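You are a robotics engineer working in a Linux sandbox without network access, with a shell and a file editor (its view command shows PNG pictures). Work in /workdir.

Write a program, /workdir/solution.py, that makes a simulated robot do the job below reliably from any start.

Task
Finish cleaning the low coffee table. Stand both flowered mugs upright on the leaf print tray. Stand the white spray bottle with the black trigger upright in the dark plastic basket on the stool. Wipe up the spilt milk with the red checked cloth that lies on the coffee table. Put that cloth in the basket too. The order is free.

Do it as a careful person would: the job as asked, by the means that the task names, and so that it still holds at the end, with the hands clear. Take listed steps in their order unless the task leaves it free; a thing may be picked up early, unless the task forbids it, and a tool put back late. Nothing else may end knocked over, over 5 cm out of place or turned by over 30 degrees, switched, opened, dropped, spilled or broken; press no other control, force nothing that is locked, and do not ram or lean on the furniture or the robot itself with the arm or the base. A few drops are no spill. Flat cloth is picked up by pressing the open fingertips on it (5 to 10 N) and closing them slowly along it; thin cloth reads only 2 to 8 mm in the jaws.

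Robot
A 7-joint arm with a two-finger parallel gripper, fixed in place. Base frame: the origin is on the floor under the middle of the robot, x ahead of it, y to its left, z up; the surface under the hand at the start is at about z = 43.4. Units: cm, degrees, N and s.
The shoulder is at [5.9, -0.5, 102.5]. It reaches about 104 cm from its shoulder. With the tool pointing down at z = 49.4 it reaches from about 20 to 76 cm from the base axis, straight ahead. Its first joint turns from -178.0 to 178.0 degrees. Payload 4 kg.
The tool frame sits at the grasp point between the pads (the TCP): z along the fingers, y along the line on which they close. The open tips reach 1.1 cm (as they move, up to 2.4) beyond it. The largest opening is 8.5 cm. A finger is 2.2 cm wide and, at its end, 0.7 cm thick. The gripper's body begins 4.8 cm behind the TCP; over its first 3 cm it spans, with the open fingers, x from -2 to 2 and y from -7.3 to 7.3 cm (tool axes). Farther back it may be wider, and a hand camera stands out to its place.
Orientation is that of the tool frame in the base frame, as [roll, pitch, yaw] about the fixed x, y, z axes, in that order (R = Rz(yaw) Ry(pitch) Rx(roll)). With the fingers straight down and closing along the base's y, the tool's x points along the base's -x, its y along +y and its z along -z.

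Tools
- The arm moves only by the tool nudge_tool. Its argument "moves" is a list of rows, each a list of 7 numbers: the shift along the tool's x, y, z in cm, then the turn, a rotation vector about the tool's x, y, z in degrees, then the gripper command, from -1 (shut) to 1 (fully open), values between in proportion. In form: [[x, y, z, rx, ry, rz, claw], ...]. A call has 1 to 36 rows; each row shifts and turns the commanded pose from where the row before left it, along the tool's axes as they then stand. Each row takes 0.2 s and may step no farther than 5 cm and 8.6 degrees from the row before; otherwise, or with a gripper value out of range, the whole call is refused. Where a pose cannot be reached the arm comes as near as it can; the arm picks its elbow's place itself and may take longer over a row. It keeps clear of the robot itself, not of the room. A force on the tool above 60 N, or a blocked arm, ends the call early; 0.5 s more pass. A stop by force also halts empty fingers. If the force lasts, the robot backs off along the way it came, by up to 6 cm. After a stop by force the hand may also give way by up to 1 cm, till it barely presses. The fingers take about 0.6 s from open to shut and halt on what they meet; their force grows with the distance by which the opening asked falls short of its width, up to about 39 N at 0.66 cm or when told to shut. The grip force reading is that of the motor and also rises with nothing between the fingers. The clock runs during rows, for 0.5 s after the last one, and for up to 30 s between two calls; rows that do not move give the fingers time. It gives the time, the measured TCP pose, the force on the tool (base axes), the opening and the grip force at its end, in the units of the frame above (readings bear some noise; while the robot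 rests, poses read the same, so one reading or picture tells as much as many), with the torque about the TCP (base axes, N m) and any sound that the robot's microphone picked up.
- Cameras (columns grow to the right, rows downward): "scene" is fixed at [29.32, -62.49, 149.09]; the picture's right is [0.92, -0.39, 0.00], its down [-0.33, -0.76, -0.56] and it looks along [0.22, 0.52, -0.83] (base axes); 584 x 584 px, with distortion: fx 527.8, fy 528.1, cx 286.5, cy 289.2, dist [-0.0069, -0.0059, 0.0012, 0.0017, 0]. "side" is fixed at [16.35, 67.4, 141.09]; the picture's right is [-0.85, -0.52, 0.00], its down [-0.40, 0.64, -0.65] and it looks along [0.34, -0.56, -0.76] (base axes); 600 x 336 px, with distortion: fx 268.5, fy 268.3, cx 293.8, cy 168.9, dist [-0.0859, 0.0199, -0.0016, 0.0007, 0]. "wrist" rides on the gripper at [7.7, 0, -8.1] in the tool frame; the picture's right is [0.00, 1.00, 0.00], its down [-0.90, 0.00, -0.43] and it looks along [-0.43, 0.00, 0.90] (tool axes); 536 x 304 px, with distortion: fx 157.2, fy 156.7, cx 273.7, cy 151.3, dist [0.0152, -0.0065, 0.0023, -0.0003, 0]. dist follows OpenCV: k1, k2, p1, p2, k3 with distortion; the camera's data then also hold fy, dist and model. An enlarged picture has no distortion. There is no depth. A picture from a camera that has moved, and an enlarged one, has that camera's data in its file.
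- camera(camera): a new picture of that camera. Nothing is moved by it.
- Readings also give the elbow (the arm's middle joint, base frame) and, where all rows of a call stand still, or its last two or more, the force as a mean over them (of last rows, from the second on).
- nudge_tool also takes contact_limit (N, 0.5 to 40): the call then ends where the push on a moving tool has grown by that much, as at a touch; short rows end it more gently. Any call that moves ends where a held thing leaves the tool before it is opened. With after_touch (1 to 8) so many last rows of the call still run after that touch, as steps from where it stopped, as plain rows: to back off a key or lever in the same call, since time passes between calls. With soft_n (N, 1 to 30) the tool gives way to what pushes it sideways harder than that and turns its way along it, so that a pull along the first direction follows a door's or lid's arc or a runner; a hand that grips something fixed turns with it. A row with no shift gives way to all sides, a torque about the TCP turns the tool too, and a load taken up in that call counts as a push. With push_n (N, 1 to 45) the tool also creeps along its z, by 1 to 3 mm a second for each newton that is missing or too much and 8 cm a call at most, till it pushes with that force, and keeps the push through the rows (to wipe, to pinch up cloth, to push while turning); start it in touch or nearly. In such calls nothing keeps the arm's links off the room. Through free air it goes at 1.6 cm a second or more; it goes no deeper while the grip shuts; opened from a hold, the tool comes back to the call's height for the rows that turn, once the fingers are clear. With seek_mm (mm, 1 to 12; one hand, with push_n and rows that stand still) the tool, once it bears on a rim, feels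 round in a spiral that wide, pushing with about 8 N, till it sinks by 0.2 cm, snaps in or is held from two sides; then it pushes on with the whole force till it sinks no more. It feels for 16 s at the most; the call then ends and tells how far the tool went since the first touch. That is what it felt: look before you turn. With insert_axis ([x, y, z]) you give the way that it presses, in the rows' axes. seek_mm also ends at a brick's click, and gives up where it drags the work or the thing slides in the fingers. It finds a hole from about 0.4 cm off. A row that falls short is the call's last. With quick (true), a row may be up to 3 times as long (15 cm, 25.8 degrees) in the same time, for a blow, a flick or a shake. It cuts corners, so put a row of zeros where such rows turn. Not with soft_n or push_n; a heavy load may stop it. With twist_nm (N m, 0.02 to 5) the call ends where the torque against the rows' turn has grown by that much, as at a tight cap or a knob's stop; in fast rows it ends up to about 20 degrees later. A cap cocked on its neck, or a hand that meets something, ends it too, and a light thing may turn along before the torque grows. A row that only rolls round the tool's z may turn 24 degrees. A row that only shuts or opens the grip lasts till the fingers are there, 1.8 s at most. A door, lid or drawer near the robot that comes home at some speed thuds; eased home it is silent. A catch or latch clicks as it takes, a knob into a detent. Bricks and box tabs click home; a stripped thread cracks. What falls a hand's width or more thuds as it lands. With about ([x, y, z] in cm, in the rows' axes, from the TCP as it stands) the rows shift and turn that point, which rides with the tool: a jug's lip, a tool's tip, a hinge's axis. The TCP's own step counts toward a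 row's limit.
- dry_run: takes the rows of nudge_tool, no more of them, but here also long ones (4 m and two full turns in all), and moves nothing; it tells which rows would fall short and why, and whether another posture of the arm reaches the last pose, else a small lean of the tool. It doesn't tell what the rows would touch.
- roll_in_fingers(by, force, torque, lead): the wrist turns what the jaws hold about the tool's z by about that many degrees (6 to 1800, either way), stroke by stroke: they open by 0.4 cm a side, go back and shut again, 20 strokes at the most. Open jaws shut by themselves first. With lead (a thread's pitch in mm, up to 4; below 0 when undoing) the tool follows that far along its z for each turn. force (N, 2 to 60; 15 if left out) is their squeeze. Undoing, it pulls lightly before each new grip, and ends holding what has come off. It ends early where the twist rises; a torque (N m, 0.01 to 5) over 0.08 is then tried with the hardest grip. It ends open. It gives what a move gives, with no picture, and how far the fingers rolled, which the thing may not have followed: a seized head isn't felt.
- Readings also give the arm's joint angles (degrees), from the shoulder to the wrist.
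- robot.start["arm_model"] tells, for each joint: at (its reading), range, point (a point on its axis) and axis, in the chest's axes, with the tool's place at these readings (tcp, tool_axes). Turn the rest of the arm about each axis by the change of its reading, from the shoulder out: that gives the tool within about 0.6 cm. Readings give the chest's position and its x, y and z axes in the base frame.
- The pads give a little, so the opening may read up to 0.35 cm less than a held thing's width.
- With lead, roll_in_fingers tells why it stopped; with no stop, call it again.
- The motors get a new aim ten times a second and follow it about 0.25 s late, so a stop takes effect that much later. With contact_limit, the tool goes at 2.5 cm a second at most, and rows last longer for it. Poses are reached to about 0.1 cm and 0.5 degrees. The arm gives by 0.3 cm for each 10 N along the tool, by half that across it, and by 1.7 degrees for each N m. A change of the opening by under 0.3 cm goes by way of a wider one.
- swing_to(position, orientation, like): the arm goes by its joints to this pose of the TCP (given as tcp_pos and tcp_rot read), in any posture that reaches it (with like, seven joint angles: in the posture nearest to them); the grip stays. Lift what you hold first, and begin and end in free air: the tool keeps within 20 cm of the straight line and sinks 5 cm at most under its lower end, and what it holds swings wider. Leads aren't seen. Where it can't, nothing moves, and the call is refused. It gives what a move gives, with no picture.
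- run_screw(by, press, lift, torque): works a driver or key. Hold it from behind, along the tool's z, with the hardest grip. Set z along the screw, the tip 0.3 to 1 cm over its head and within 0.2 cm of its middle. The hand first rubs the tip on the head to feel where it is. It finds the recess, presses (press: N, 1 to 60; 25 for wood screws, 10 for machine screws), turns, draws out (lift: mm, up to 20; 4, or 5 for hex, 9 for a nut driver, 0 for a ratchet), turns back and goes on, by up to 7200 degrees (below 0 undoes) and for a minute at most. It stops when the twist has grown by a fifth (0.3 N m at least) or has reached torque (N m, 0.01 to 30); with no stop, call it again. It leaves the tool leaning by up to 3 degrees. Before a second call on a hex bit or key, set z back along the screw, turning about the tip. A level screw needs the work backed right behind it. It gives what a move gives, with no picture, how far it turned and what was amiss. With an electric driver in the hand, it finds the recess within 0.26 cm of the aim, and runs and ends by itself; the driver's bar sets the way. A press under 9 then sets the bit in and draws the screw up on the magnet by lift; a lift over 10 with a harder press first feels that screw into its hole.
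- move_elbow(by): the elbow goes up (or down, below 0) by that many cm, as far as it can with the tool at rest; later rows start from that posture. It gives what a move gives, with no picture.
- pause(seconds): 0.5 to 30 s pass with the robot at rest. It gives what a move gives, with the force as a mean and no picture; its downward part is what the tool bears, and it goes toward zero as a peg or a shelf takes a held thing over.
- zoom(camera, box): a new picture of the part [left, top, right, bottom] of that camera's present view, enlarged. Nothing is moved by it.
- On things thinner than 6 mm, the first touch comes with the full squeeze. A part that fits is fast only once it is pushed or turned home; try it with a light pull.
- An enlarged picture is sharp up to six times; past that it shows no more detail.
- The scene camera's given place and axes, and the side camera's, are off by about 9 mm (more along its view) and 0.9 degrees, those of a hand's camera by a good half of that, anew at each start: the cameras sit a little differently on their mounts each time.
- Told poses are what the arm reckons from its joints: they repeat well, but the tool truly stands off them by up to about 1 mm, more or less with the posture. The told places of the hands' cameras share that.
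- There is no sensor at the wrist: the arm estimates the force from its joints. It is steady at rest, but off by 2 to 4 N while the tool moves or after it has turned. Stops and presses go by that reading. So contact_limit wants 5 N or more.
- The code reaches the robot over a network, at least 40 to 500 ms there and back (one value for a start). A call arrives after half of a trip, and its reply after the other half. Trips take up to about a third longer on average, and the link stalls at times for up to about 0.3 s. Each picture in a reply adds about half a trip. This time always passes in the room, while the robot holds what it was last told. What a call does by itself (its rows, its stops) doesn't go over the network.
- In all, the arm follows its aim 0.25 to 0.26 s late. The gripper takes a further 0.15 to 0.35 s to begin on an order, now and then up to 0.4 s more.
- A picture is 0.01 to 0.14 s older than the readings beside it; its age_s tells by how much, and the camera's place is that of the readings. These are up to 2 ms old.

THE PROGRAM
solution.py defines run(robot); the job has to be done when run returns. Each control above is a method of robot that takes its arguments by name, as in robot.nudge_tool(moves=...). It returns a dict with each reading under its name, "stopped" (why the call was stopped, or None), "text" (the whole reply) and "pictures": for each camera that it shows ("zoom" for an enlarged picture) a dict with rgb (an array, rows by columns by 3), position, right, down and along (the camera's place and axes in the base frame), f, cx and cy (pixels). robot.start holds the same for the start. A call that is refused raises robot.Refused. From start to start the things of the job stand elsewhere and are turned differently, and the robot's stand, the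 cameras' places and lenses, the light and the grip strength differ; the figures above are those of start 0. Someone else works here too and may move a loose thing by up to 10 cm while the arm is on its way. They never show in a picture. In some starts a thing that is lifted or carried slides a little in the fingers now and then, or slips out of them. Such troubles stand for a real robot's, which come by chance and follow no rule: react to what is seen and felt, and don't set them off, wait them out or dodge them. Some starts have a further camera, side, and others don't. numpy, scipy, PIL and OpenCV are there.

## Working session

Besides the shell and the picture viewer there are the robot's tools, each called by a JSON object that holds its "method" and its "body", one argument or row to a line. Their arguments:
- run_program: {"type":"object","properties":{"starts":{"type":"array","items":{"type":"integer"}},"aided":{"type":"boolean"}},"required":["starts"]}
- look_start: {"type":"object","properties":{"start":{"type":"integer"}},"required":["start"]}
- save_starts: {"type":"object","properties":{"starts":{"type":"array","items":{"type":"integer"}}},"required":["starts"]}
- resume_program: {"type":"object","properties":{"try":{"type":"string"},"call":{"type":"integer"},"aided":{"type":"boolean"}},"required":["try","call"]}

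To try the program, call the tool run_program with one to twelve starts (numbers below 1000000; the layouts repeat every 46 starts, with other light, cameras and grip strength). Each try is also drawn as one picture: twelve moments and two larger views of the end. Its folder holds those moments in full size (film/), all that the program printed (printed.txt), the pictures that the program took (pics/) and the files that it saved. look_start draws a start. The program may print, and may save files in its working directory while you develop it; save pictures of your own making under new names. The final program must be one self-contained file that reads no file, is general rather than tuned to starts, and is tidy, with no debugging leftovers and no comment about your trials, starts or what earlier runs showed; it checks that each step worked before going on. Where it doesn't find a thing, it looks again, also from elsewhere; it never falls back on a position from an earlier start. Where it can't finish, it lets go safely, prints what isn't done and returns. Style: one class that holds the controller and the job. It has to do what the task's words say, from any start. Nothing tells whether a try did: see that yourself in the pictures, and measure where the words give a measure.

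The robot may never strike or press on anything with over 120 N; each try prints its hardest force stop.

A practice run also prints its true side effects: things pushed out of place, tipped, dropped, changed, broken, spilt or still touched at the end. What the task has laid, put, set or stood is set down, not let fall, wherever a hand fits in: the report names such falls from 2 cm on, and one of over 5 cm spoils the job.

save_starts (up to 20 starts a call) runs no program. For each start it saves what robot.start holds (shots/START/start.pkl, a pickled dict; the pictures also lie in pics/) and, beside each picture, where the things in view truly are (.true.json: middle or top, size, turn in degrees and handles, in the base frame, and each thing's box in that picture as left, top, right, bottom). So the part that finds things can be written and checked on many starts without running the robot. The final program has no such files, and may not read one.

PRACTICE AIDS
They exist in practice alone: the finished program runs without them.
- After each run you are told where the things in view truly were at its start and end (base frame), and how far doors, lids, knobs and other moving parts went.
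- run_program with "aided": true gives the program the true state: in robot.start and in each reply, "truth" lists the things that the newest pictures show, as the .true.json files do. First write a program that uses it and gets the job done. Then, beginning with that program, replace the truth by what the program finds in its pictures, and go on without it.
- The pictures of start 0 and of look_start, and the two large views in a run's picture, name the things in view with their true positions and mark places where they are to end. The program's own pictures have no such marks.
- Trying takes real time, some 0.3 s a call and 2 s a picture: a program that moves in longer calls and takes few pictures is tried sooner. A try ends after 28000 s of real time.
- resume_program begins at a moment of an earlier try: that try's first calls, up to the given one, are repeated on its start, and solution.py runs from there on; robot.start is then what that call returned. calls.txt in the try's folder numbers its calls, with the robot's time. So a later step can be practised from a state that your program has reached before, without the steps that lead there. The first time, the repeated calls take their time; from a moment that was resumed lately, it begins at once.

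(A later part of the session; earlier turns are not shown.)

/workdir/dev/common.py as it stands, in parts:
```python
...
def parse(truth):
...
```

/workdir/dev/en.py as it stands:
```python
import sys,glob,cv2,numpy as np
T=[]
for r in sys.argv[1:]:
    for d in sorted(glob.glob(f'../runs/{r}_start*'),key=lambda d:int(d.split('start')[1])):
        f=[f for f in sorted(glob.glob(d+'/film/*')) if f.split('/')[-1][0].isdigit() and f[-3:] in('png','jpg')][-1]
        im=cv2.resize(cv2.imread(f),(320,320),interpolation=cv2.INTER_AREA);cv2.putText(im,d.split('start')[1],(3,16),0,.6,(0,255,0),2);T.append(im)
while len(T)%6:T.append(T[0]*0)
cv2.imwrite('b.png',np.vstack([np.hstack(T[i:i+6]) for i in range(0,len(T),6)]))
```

View /workdir/dev/a.png

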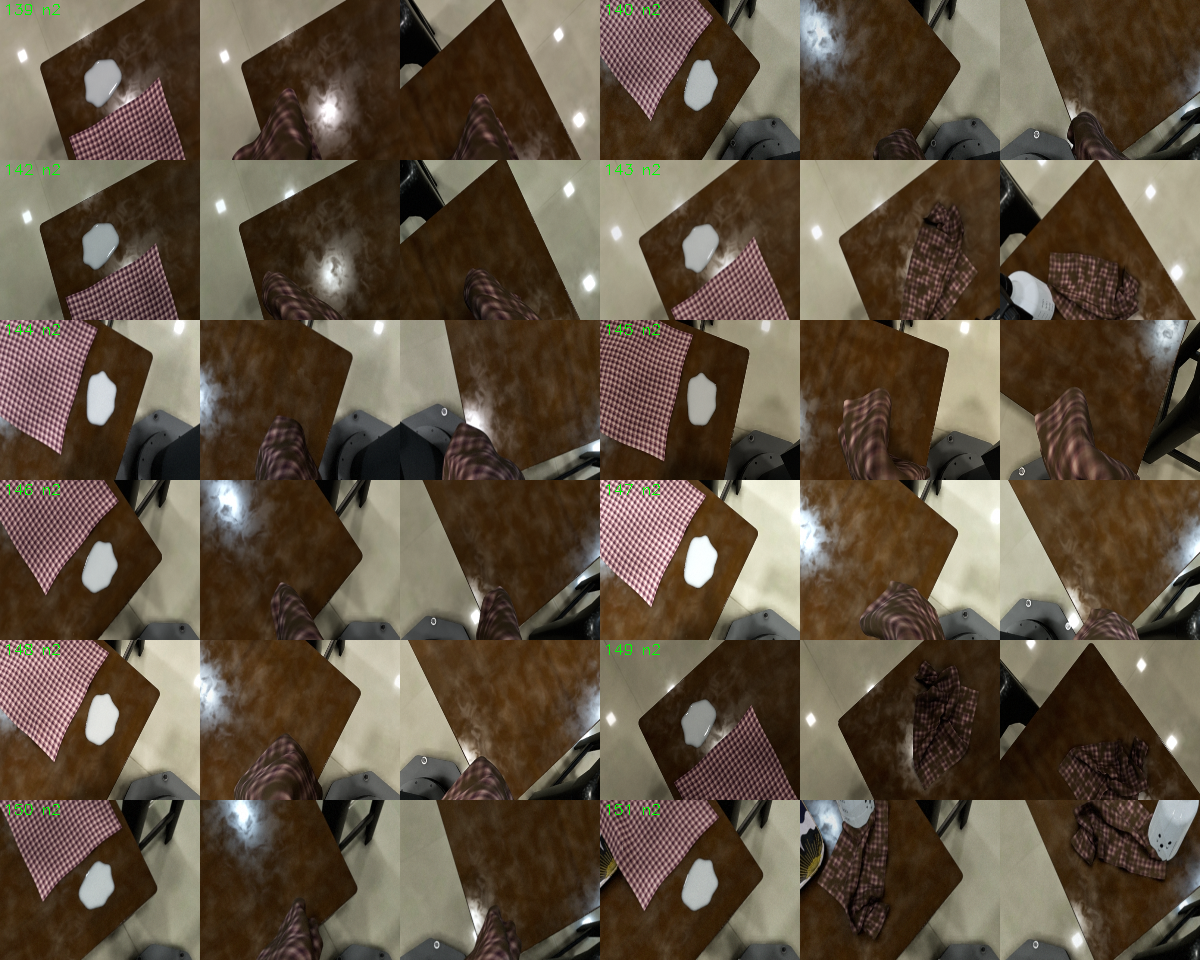

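View /workdir/dev/b.png

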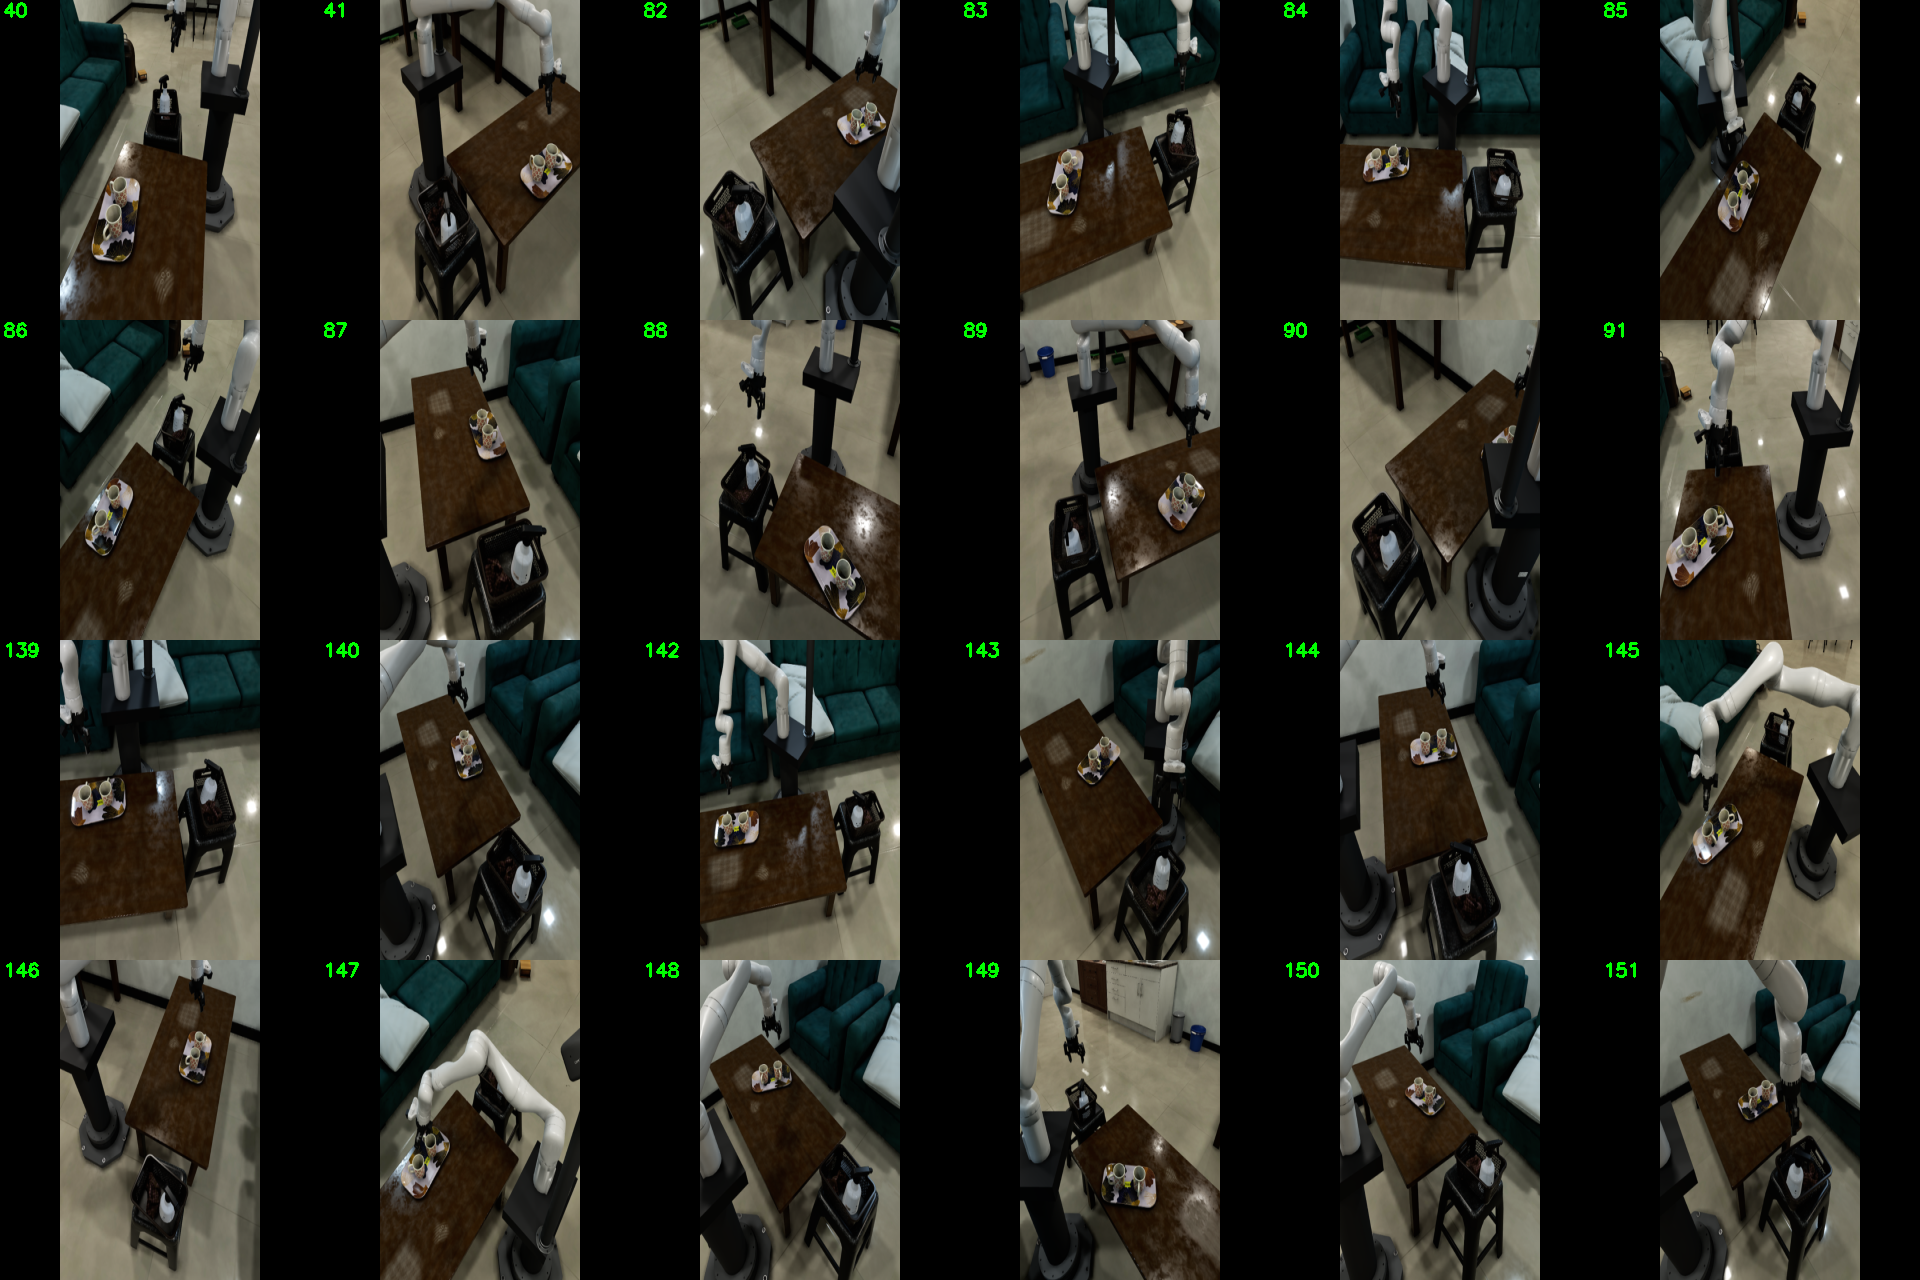

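{"method": "run_program", "body": {
  "starts": [152,153,154,155,156,157,159,160,161,163,165,166]
}}

```text
start 152: the program ran to its end; ended at 315 s after 206 calls; force stops 0; side effects: none; picture: runs/050_start152/film.png
truly, at the start (base frame, cm): flowered mug middle [46.6, 59.7, 47.7], turned 107.0 degrees; leaf print tray top [63.3, 19.8, 43.7], turned 85.0 degrees; flowered mug middle [44.2, 35.3, 47.7], turned 165.0 degrees; spray bottle middle [76.3, -5.0, 52.0], turned -90.0 degrees; plastic basket top [58.1, -32.8, 45.3], turned -97.0 degrees; checked cloth middle [52.2, -0.1, 43.7], its own corners [[39.2, 13.5, 43.5], [38.5, -12.4, 43.5], [64.8, -13.0, 43.5], [64.8, 12.5, 43.8]], 100% lying open; plastic basket middle [58.1, -32.8, 50.7], turned -97.0 degrees
truly, at the end (base frame, cm): flowered mug middle [65.3, 27.4, 48.0], turned 39.0 degrees; leaf print tray top [63.3, 19.8, 43.7], turned 85.0 degrees; flowered mug middle [60.7, 13.5, 48.0], turned 174.0 degrees; spray bottle middle [53.0, -32.1, 53.9], turned -34.0 degrees; plastic basket top [58.1, -32.8, 45.3], turned -97.0 degrees; checked cloth middle [62.8, -33.2, 47.7], its own corners [[59.4, -40.5, 45.6], [59.7, -37.8, 45.6], [65.4, -30.4, 45.5], [66.0, -29.6, 45.4]], 17% lying open; plastic basket middle [58.1, -32.8, 50.7], turned -97.0 degrees; leaf print tray middle [63.3, 19.8, 44.2], turned 85.0 degrees; black spray nozzle middle [48.1, -28.7, 65.9], turned to 90.0 degrees (shut 0.0, open 90.0); black spray trigger middle [49.0, -29.4, 62.5], turned to -0.0 degrees (shut 0.0, open 22.0); spray head middle [52.3, -31.6, 56.5], turned -34.0 degrees
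truly, parts that move: black spray nozzle turns from 0 (shut) to 90 (open) degrees: 90 at the start, 90 to 90 on the way, 90 at the end; black spray trigger turns from 0 (shut) to 22 (open) degrees: -0 at the start, -0 to -0 on the way, -0 at the end

start 153: the program ran to its end; ended at 361 s after 189 calls; force stops 0; side effects: none; picture: runs/050_start153/film.png
truly, at the start (base frame, cm): flowered mug middle [1.2, -77.1, 47.7], turned -101.0 degrees; leaf print tray top [19.2, -51.3, 43.7], turned -139.0 degrees; flowered mug middle [49.9, -64.0, 47.7], turned -149.0 degrees; spray bottle middle [31.2, -22.5, 52.0], turned 45.0 degrees; plastic basket top [76.6, 3.2, 45.3], turned 25.0 degrees; checked cloth middle [55.2, -26.7, 43.5], its own corners [[55.0, -45.8, 43.5], [73.6, -27.6, 43.5], [55.6, -8.5, 43.5], [36.9, -26.7, 43.5]], 100% lying open; plastic basket middle [76.6, 3.2, 50.7], turned 25.0 degrees; black spray nozzle middle [27.1, -26.7, 64.0], turned to 90.0 degrees (shut 0.0, open 90.0); black spray trigger middle [27.9, -25.9, 60.6], turned to -0.0 degrees (shut 0.0, open 22.0); leaf print tray middle [19.2, -51.3, 44.2], turned -139.0 degrees; spray head middle [30.7, -23.0, 54.6], turned 45.0 degrees
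truly, at the end (base frame, cm): flowered mug middle [14.7, -57.1, 48.0], turned -82.0 degrees; leaf print tray top [19.2, -51.3, 43.7], turned -139.0 degrees; flowered mug middle [22.6, -45.7, 48.0], turned 132.0 degrees; spray bottle middle [74.5, 7.6, 53.9], turned 6.0 degrees; plastic basket top [76.6, 3.2, 45.3], turned 25.0 degrees; checked cloth middle [79.3, -0.7, 47.8], its own corners [[80.8, 2.1, 45.4], [80.2, 3.3, 45.5], [80.2, -4.4, 45.4], [76.1, -3.4, 45.6]], 18% lying open; plastic basket middle [76.6, 3.2, 50.7], turned 25.0 degrees; leaf print tray middle [19.2, -51.3, 44.2], turned -139.0 degrees
truly, parts that move: black spray nozzle turns from 0 (shut) to 90 (open) degrees: 90 at the start, 90 to 90 on the way, 90 at the end; black spray trigger turns from 0 (shut) to 22 (open) degrees: -0 at the start, -0 to -0 on the way, -0 at the end

start 154: the program ran to its end; ended at 390 s after 217 calls; force stops 0; side effects: none; picture: runs/050_start154/film.png
truly, at the start (base frame, cm): flowered mug middle [39.2, 59.2, 47.7], turned 88.0 degrees; leaf print tray top [68.9, 42.3, 43.7], turned -70.0 degrees; flowered mug middle [55.4, 13.2, 47.7], turned 14.0 degrees; spray bottle middle [77.0, -1.0, 52.0], turned -90.0 degrees; plastic basket top [62.2, -40.1, 45.3], turned -89.0 degrees; checked cloth middle [57.1, -5.2, 43.5], its own corners [[43.8, 8.5, 43.5], [43.4, -17.5, 43.5], [69.7, -18.3, 43.5], [70.1, 7.8, 43.5]], 100% lying open; plastic basket middle [62.2, -40.1, 50.7], turned -89.0 degrees; black spray nozzle middle [77.0, 4.9, 64.0], turned to 90.0 degrees (shut 0.0, open 90.0); spray head middle [77.0, -0.2, 54.6], turned -90.0 degrees; black spray trigger middle [77.0, 3.8, 60.6], turned to -0.0 degrees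 (shut 0.0, open 22.0)
truly, at the end (base frame, cm): flowered mug middle [73.2, 37.0, 48.0], turned 19.0 degrees; leaf print tray top [68.9, 42.3, 43.7], turned -70.0 degrees; flowered mug middle [68.4, 49.6, 48.0], turned 48.0 degrees; spray bottle middle [57.0, -40.4, 53.9], turned -38.0 degrees; checked cloth middle [67.4, -39.8, 47.6], its own corners [[66.2, -38.0, 46.4], [63.6, -36.5, 45.5], [70.3, -40.1, 45.4], [72.6, -35.0, 45.5]], 19% lying open; plastic basket middle [62.2, -40.1, 50.7], turned -89.0 degrees; leaf print tray middle [68.9, 42.3, 44.2], turned -70.0 degrees
truly, parts that move: black spray nozzle turns from 0 (shut) to 90 (open) degrees: 90 at the start, 90 to 90 on the way, 90 at the end; black spray trigger turns from 0 (shut) to 22 (open) degrees: -0 at the start, -0 to -0 on the way, -0 at the end

start 155: the program ran to its end; ended at 298 s after 189 calls; force stops 0; side effects: none; picture: runs/050_start155/film.png
truly, at the start (base frame, cm): flowered mug middle [86.8, 6.1, 47.7], turned 46.0 degrees; leaf print tray top [54.9, -7.6, 43.7], turned -144.0 degrees; flowered mug middle [59.3, 37.8, 47.7], turned -178.0 degrees; spray bottle middle [25.7, 20.9, 52.0], turned 135.0 degrees; plastic basket top [9.1, 62.9, 45.3], turned 45.0 degrees; checked cloth middle [33.7, 41.0, 43.5], its own corners [[52.8, 40.8, 43.5], [34.7, 59.5, 43.5], [15.6, 41.4, 43.5], [33.7, 22.7, 43.5]], 100% lying open; plastic basket middle [9.1, 62.9, 50.7], turned 45.0 degrees; spray head middle [26.3, 20.4, 54.6], turned 135.0 degrees; black spray nozzle middle [29.9, 16.7, 64.0], turned to 90.0 degrees (shut 0.0, open 90.0); black spray trigger middle [29.1, 17.5, 60.6], turned to -0.0 degrees (shut 0.0, open 22.0)
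truly, at the end (base frame, cm): flowered mug middle [61.5, -3.0, 48.0], turned 24.0 degrees; leaf print tray top [54.9, -7.6, 43.7], turned -144.0 degrees; flowered mug middle [47.8, -10.8, 48.0], turned 165.0 degrees; spray bottle middle [12.4, 59.4, 53.9], turned 84.0 degrees; plastic basket top [9.1, 62.9, 45.3], turned 45.0 degrees; checked cloth middle [5.0, 66.9, 47.7], its own corners [[3.5, 68.3, 45.4], [2.5, 70.1, 45.4], [5.3, 60.4, 45.4], [7.6, 57.1, 45.4]], 19% lying open; plastic basket middle [9.1, 62.9, 50.7], turned 45.0 degrees; leaf print tray middle [54.9, -7.6, 44.2], turned -144.0 degrees
truly, parts that move: black spray nozzle turns from 0 (shut) to 90 (open) degrees: 90 at the start, 90 to 90 on the way, 90 at the end; black spray trigger turns from 0 (shut) to 22 (open) degrees: -0 at the start, -0 to -0 on the way, -0 at the end

start 156: the program ran to its end; ended at 501 s after 299 calls; force stops 0; side effects: none; picture: runs/050_start156/film.png
truly, at the start (base frame, cm): flowered mug middle [54.5, 53.0, 47.7], turned -59.0 degrees; leaf print tray top [79.0, 33.4, 43.7], turned -90.0 degrees; flowered mug middle [60.9, 23.7, 47.7], turned 52.0 degrees; spray bottle middle [82.0, 3.4, 52.0], turned -90.0 degrees; plastic basket top [69.3, -32.3, 45.3], turned 161.0 degrees; checked cloth middle [62.2, 4.8, 43.5], its own corners [[48.8, 18.5, 43.5], [48.4, -7.5, 43.5], [74.7, -8.2, 43.5], [74.5, 17.2, 45.8]], 100% lying open; plastic basket middle [69.3, -32.3, 50.7], turned 161.0 degrees
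truly, at the end (base frame, cm): flowered mug middle [77.9, 25.8, 48.0], turned -130.0 degrees; leaf print tray top [79.0, 33.4, 43.7], turned -90.0 degrees; flowered mug middle [80.8, 40.7, 48.0], turned 29.0 degrees; spray bottle middle [67.9, -37.2, 53.9], turned 149.0 degrees; plastic basket top [69.3, -32.3, 45.3], turned 161.0 degrees; checked cloth middle [71.4, -27.7, 47.5], its own corners [[66.2, -24.7, 45.4], [69.9, -24.1, 46.5], [66.7, -29.9, 45.4], [77.5, -30.4, 45.4]], 18% lying open; plastic basket middle [69.3, -32.3, 50.7], turned 161.0 degrees; spray head middle [68.5, -37.6, 56.5], turned 149.0 degrees; black spray nozzle middle [73.0, -40.2, 65.9], turned to 90.0 degrees (shut 0.0, open 90.0); black spray trigger middle [72.0, -39.6, 62.5], turned to -0.0 degrees (shut 0.0, open 22.0)
truly, parts that move: black spray nozzle turns from 0 (shut) to 90 (open) degrees: 90 at the start, 90 to 90 on the way, 90 at the end; black spray trigger turns from 0 (shut) to 22 (open) degrees: -0 at the start, -0 to -0 on the way, -0 at the end
mug onto the tray: the mug slipped out of the fingers

start 157: the program ran to its end; ended at 369 s after 191 calls; force stops 0; side effects: none; picture: runs/050_start157/film.png
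truly, at the start (base frame, cm): flowered mug middle [75.9, 19.8, 47.7], turned 16.0 degrees; leaf print tray top [55.5, 2.1, 43.7], turned 172.0 degrees; flowered mug middle [59.1, 37.4, 47.7], turned 36.0 degrees; spray bottle middle [23.1, 30.7, 52.0], turned 135.0 degrees; plastic basket top [8.8, 67.5, 45.3], turned -46.0 degrees; checked cloth middle [33.7, 48.1, 43.5], its own corners [[52.8, 47.9, 43.5], [34.7, 66.5, 43.5], [15.6, 48.5, 43.5], [33.7, 29.8, 43.5]], 100% lying open; plastic basket middle [8.8, 67.5, 50.7], turned -46.0 degrees; spray head middle [23.6, 30.1, 54.6], turned 135.0 degrees; black spray nozzle middle [27.2, 26.5, 64.0], turned to 90.0 degrees (shut 0.0, open 90.0); black spray trigger middle [26.4, 27.3, 60.6], turned to -0.0 degrees (shut 0.0, open 22.0)
truly, at the end (base frame, cm): flowered mug middle [63.6, 1.3, 48.0], turned 0.0 degrees; leaf print tray top [55.5, 2.1, 43.7], turned 172.0 degrees; flowered mug middle [49.7, 4.6, 48.0], turned 77.0 degrees; spray bottle middle [5.3, 64.2, 53.9], turned 90.0 degrees; checked cloth middle [11.1, 71.5, 47.8], its own corners [[9.7, 76.2, 45.4], [6.5, 71.5, 45.5], [11.7, 64.2, 46.2], [12.3, 60.5, 45.4]], 20% lying open; plastic basket middle [8.8, 67.5, 50.7], turned -46.0 degrees; leaf print tray middle [55.5, 2.1, 44.2], turned 172.0 degrees
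truly, parts that move: black spray nozzle turns from 0 (shut) to 90 (open) degrees: 90 at the start, 90 to 90 on the way, 90 at the end; black spray trigger turns from 0 (shut) to 22 (open) degrees: -0 at the start, -0 to -0 on the way, -0 at the end

start 159: the program ran to its end; ended at 398 s after 194 calls; force stops 0; side effects: none; picture: runs/050_start159/film.png
truly, at the start (base frame, cm): flowered mug middle [74.9, 8.1, 47.7], turned 44.0 degrees; leaf print tray top [79.6, -23.7, 43.7], turned -137.0 degrees; flowered mug middle [61.4, -4.5, 47.7], turned -61.0 degrees; spray bottle middle [52.8, -49.1, 52.0], turned -135.0 degrees; plastic basket top [12.6, -74.2, 45.3], turned 139.0 degrees; checked cloth middle [29.7, -44.0, 43.5], its own corners [[29.9, -24.9, 43.5], [11.2, -43.1, 43.5], [29.3, -62.2, 43.5], [48.0, -44.0, 43.5]], 100% lying open; plastic basket middle [12.6, -74.2, 50.7], turned 139.0 degrees
truly, at the end (base frame, cm): flowered mug middle [76.2, -29.2, 48.0], turned -52.0 degrees; leaf print tray top [79.6, -23.7, 43.7], turned -137.0 degrees; flowered mug middle [86.0, -19.9, 48.0], turned -20.0 degrees; spray bottle middle [16.1, -70.6, 53.9], turned -82.0 degrees; plastic basket top [12.6, -74.2, 45.3], turned 139.0 degrees; checked cloth middle [9.7, -79.4, 47.7], its own corners [[8.5, -75.6, 45.4], [9.5, -80.5, 45.4], [8.2, -81.6, 45.4], [14.4, -80.5, 46.6]], 17% lying open; plastic basket middle [12.6, -74.2, 50.7], turned 139.0 degrees; leaf print tray middle [79.6, -23.7, 44.2], turned -137.0 degrees
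truly, parts that move: black spray nozzle turns from 0 (shut) to 90 (open) degrees: 90 at the start, 90 to 90 on the way, 90 at the end; black spray trigger turns from 0 (shut) to 22 (open) degrees: -0 at the start, -0 to -0 on the way, -0 at the end

start 160: the program ran to its end; ended at 335 s after 208 calls; force stops 0; side effects: none; picture: runs/050_start160/film.png
truly, at the start (base frame, cm): flowered mug middle [8.9, 74.0, 47.7], turned -153.0 degrees; leaf print tray top [46.4, 70.0, 43.7], turned 121.0 degrees; flowered mug middle [31.5, 53.7, 47.7], turned 32.0 degrees; spray bottle middle [64.9, 50.8, 52.0], turned -45.0 degrees; plastic basket top [78.3, 22.0, 45.3], turned -24.0 degrees; checked cloth middle [51.3, 43.9, 43.7], its own corners [[32.3, 44.2, 43.5], [50.4, 25.5, 43.5], [69.3, 43.9, 43.5], [51.2, 61.6, 43.8]], 100% lying open; plastic basket middle [78.3, 22.0, 50.7], turned -24.0 degrees; black spray nozzle middle [60.7, 55.0, 64.0], turned to 90.0 degrees (shut 0.0, open 90.0); black spray trigger middle [61.5, 54.2, 60.6], turned to -0.0 degrees (shut 0.0, open 22.0); spray head middle [64.3, 51.3, 54.6], turned -45.0 degrees
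truly, at the end (base frame, cm): flowered mug middle [48.3, 63.4, 48.0], turned -140.0 degrees; leaf print tray top [46.4, 70.0, 43.7], turned 121.0 degrees; flowered mug middle [44.1, 77.1, 48.0], turned 64.0 degrees; spray bottle middle [76.4, 17.4, 53.9], turned -166.0 degrees; plastic basket top [78.3, 22.0, 45.3], turned -24.0 degrees; checked cloth middle [78.7, 26.3, 46.7], its own corners [[80.5, 22.8, 45.4], [75.8, 22.4, 46.0], [70.1, 17.1, 45.4], [83.2, 24.3, 45.4]], 24% lying open; plastic basket middle [78.3, 22.0, 50.7], turned -24.0 degrees; spray head middle [77.2, 17.6, 56.5], turned -166.0 degrees; black spray nozzle middle [82.2, 18.8, 65.9], turned to 90.0 degrees (shut 0.0, open 90.0); black spray trigger middle [81.1, 18.5, 62.5], turned to -0.0 degrees (shut 0.0, open 22.0)
truly, parts that move: black spray nozzle turns from 0 (shut) to 90 (open) degrees: 90 at the start, 90 to 90 on the way, 90 at the end; black spray trigger turns from 0 (shut) to 22 (open) degrees: -0 at the start, -0 to -0 on the way, -0 at the end

start 161: the program ran to its end; ended at 181 s after 138 calls; force stops 0; side effects: cloth was laid on the spill, not wiped over it; picture: runs/050_start161/film.png
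truly, at the start (base frame, cm): flowered mug middle [51.1, 46.0, 47.7], turned -130.0 degrees; leaf print tray top [71.1, 46.7, 43.7], turned -89.0 degrees; flowered mug middle [48.5, 25.0, 47.7], turned -72.0 degrees; spray bottle middle [76.3, 5.0, 52.0], turned -90.0 degrees; plastic basket top [66.8, -25.7, 45.3], turned 155.0 degrees; checked cloth middle [62.2, 10.5, 44.5], its own corners [[48.6, 23.2, 46.2], [48.7, 0.3, 43.5], [74.3, -2.4, 43.5], [74.0, 21.7, 43.5]], 87% lying open; plastic basket middle [66.8, -25.7, 50.7], turned 155.0 degrees
truly, at the end (base frame, cm): flowered mug middle [69.7, 39.5, 48.0], turned -149.0 degrees; leaf print tray top [71.1, 46.7, 43.7], turned -89.0 degrees; flowered mug middle [49.2, 33.8, 47.7], turned -79.0 degrees; spray bottle middle [70.6, 9.3, 52.0], turned -111.0 degrees; plastic basket top [66.8, -25.7, 45.3], turned 155.0 degrees; checked cloth middle [59.2, 19.6, 44.5], its own corners [[48.7, 32.1, 46.3], [46.6, 21.7, 43.5], [65.0, 3.3, 43.8], [64.3, 23.9, 43.5]], 53% lying open; plastic basket middle [66.8, -25.7, 50.7], turned 155.0 degrees; black spray nozzle middle [72.7, 14.8, 64.0], turned to 90.0 degrees (shut 0.0, open 90.0); black spray trigger middle [72.3, 13.7, 60.6], turned to -0.0 degrees (shut 0.0, open 22.0); spray head middle [70.8, 10.0, 54.6], turned -111.0 degrees; leaf print tray middle [71.1, 46.7, 44.2], turned -89.0 degrees
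truly, parts that move: black spray nozzle turns from 0 (shut) to 90 (open) degrees: 90 at the start, 90 to 90 on the way, 90 at the end; black spray trigger turns from 0 (shut) to 22 (open) degrees: -0 at the start, -0 to -0 on the way, -0 at the end
mug off the cloth: the cloth is caught on the mug
mug off the cloth: the cloth is caught on the mug
mug off the cloth: the cloth is caught on the mug
mug off the cloth: the cloth is caught on the mug
mug off the cloth: the cloth is caught on the mug
Not done: mug off the cloth
Not done: mug onto the tray
Not done: milk wiped up
Not done: bottle into the basket
Not done: cloth into the basket

start 163: the program ran to its end; ended at 461 s after 283 calls; force stops 0; side effects: none; picture: runs/050_start163/film.png
truly, at the start (base frame, cm): flowered mug middle [45.0, 38.1, 47.7], turned 92.0 degrees; leaf print tray top [81.5, 28.1, 43.7], turned -99.0 degrees; flowered mug middle [58.6, 17.1, 47.7], turned -2.0 degrees; spray bottle middle [82.0, -8.2, 52.0], turned -90.0 degrees; plastic basket top [66.5, -49.3, 45.3], turned -73.0 degrees; checked cloth middle [62.1, -10.2, 43.5], its own corners [[48.8, 3.5, 43.5], [48.4, -22.5, 43.5], [74.7, -23.3, 43.5], [75.1, 2.8, 43.5]], 100% lying open; plastic basket middle [66.5, -49.3, 50.7], turned -73.0 degrees
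truly, at the end (base frame, cm): flowered mug middle [83.7, 35.8, 48.0], turned 51.0 degrees; leaf print tray top [81.5, 28.1, 43.7], turned -99.0 degrees; flowered mug middle [82.6, 21.6, 48.0], turned -12.0 degrees; spray bottle middle [61.8, -50.7, 53.9], turned -42.0 degrees; plastic basket top [66.5, -49.3, 45.3], turned -73.0 degrees; checked cloth middle [71.9, -48.4, 47.8], its own corners [[67.3, -46.5, 45.4], [69.8, -48.5, 45.4], [74.0, -50.9, 45.4], [74.9, -50.9, 45.6]], 17% lying open; plastic basket middle [66.5, -49.3, 50.7], turned -73.0 degrees; leaf print tray middle [81.5, 28.1, 44.2], turned -99.0 degrees
truly, parts that move: black spray nozzle turns from 0 (shut) to 90 (open) degrees: 90 at the start, 90 to 90 on the way, 90 at the end; black spray trigger turns from 0 (shut) to 22 (open) degrees: -0 at the start, -0 to -0 on the way, -0 at the end
mug onto the tray: the mug slipped out of the fingers
mug onto the tray: the mug slipped out of the fingers

start 165: the program ran to its end; ended at 378 s after 193 calls; force stops 0; side effects: none; picture: runs/050_start165/film.png
truly, at the start (base frame, cm): flowered mug middle [59.5, 60.3, 47.7], turned -61.0 degrees; leaf print tray top [76.9, 31.6, 43.7], turned -50.0 degrees; flowered mug middle [44.9, 27.9, 47.7], turned 4.0 degrees; spray bottle middle [82.0, 3.5, 52.0], turned -90.0 degrees; plastic basket top [69.6, -28.1, 45.3], turned -93.0 degrees; checked cloth middle [62.1, 4.8, 43.5], its own corners [[48.8, 18.5, 43.5], [48.4, -7.5, 43.5], [74.7, -8.2, 43.5], [75.1, 17.8, 43.5]], 100% lying open; plastic basket middle [69.6, -28.1, 50.7], turned -93.0 degrees
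truly, at the end (base frame, cm): flowered mug middle [80.9, 25.1, 48.0], turned -90.0 degrees; leaf print tray top [76.9, 31.6, 43.7], turned -50.0 degrees; flowered mug middle [74.3, 37.5, 48.0], turned 39.0 degrees; spray bottle middle [74.6, -28.4, 53.9], turned 158.0 degrees; plastic basket top [69.6, -28.1, 45.3], turned -93.0 degrees; checked cloth middle [64.0, -28.8, 47.8], its own corners [[62.1, -26.3, 45.9], [61.5, -22.9, 46.5], [64.7, -33.1, 45.7], [66.6, -34.6, 45.7]], 16% lying open; plastic basket middle [69.6, -28.1, 50.7], turned -93.0 degrees; leaf print tray middle [76.9, 31.6, 44.2], turned -50.0 degrees
truly, parts that move: black spray nozzle turns from 0 (shut) to 90 (open) degrees: 90 at the start, 90 to 90 on the way, 90 at the end; black spray trigger turns from 0 (shut) to 22 (open) degrees: -0 at the start, -0 to -0 on the way, -0 at the end

start 166: the program ran to its end; ended at 517 s after 292 calls; force stops 0; side effects: none; picture: runs/050_start166/film.png
truly, at the start (base frame, cm): flowered mug middle [45.9, 28.4, 47.7], turned -168.0 degrees; leaf print tray top [73.1, 30.7, 43.7], turned 82.0 degrees; flowered mug middle [53.9, 12.3, 47.7], turned -93.0 degrees; spray bottle middle [72.0, -10.8, 52.0], turned -90.0 degrees; plastic basket top [58.7, -45.1, 45.3], turned 67.0 degrees; checked cloth middle [52.1, -10.2, 43.5], its own corners [[38.8, 3.5, 43.5], [38.4, -22.5, 43.5], [64.7, -23.3, 43.5], [65.1, 2.8, 43.5]], 100% lying open; plastic basket middle [58.7, -45.1, 50.7], turned 67.0 degrees; black spray nozzle middle [72.0, -4.9, 64.0], turned to 90.0 degrees (shut 0.0, open 90.0); spray head middle [72.0, -10.0, 54.6], turned -90.0 degrees; black spray trigger middle [72.0, -6.0, 60.6], turned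 to -0.0 degrees (shut 0.0, open 22.0)
truly, at the end (base frame, cm): flowered mug middle [72.0, 37.3, 48.0], turned 175.0 degrees; leaf print tray top [73.1, 30.7, 43.7], turned 82.0 degrees; flowered mug middle [70.7, 23.6, 48.0], turned -143.0 degrees; spray bottle middle [54.4, -43.2, 53.9], turned -42.0 degrees; checked cloth middle [63.0, -47.5, 48.0], its own corners [[61.7, -43.4, 45.4], [57.5, -46.5, 48.9], [60.2, -49.6, 45.4], [66.5, -49.1, 45.9]], 18% lying open; plastic basket middle [58.7, -45.1, 50.7], turned 67.0 degrees; leaf print tray middle [73.1, 30.7, 44.2], turned 82.0 degrees
truly, parts that move: black spray nozzle turns from 0 (shut) to 90 (open) degrees: 90 at the start, 90 to 90 on the way, 90 at the end; black spray trigger turns from 0 (shut) to 22 (open) degrees: -0 at the start, -0 to -0 on the way, -0 at the end
bottle into the basket: the bottle slipped out of the fingers
mug onto the tray: the mug slipped out of the fingers
```

```bash
cd /workdir/dev; python3 en.py 050; cat ../runs/0{48,49,50}_start*/printed.txt | sort | uniq -c; cmp ../solution.py sol_047.py && cmp ../solution.py ../runs/050_start161/solution.py && echo same; grep -nE "open\(|truth|pickle|imwrite|TODO|^class |print\(" ../solution.py; python3 - <<'E'
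import re,ast
s=open('/workdir/solution.py').read();t=ast.parse(s)
names={n.name for n in ast.walk(t) if isinstance(n,ast.FunctionDef)}|{n.id for n in ast.walk(t) if isinstance(n,ast.Name) and isinstance(n.ctx,ast.Store)}
print('used once:',[n for n in names if len(re.findall(r'\b'+n+r'\b',s))<2])
E
```

```text
      1 Not done: bottle into the basket
      1 Not done: cloth into the basket
      1 Not done: milk wiped up
      1 Not done: mug off the cloth
      1 Not done: mug onto the tray
      2 bottle into the basket: the bottle slipped out of the fingers
      5 mug off the cloth: the cloth is caught on the mug
      6 mug onto the tray: the mug slipped out of the fingers
same
681:class TableCleaner:
1394:                print(f"{name}: {trouble}")
1411:            print("Not done: the whole job")
1420:                print(f"Not done: {name}")
used once: ['__init__']
```

View /workdir/dev/b.png

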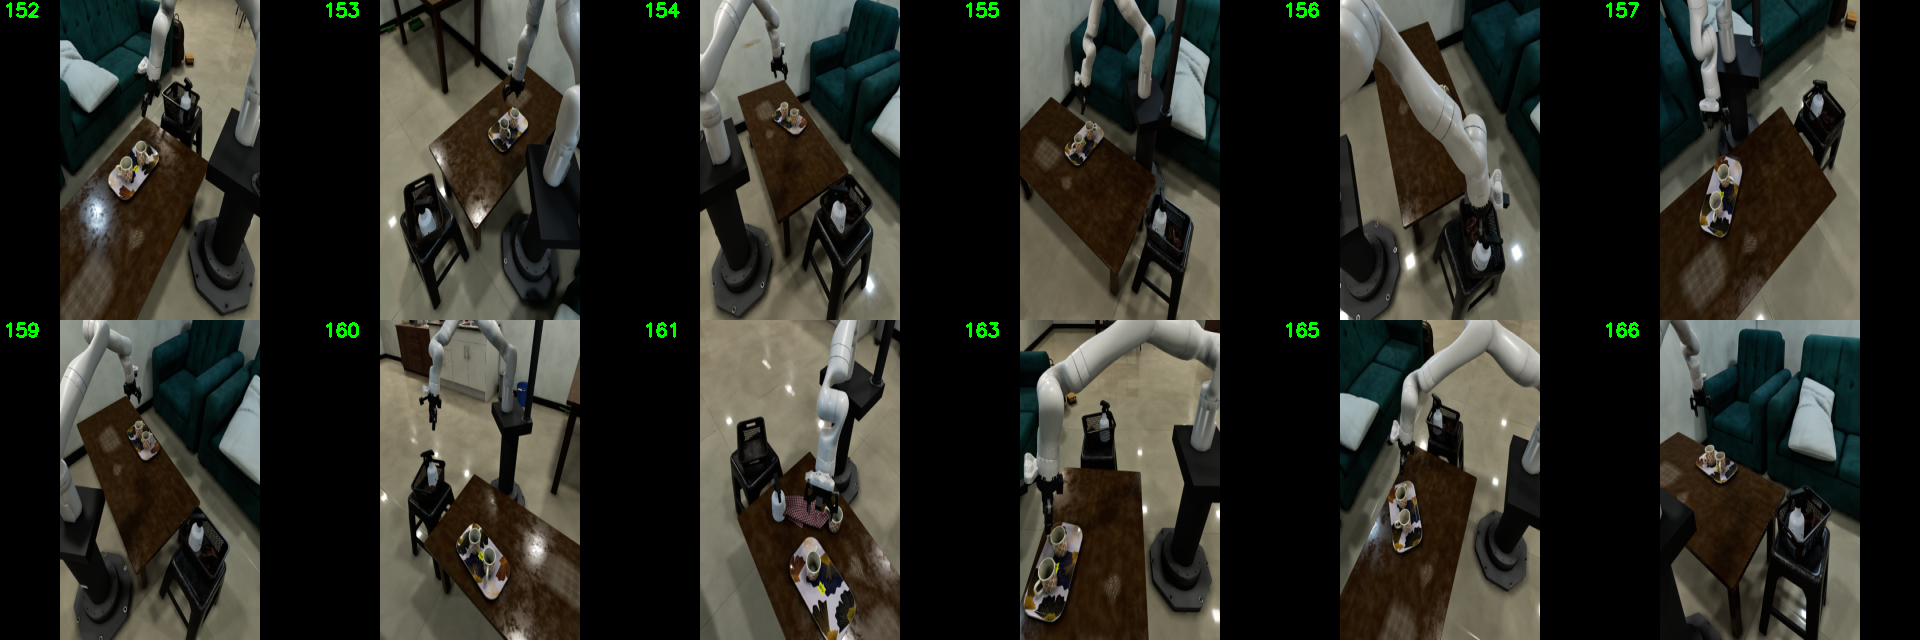

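```bash
cd /workdir/dev; python3 mk.py 050
```

```text
../runs/050_start161 none
```

View /workdir/dev/a.png

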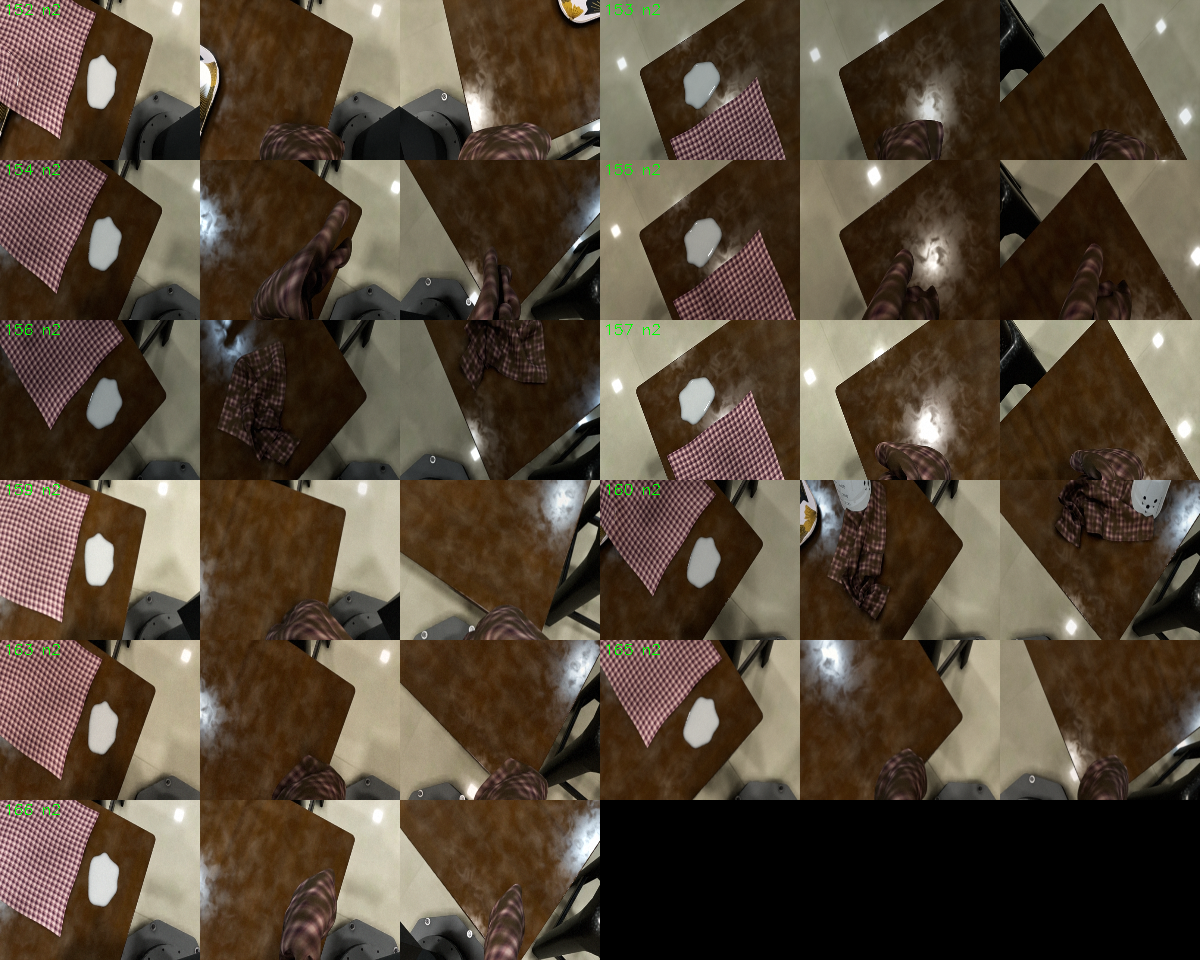

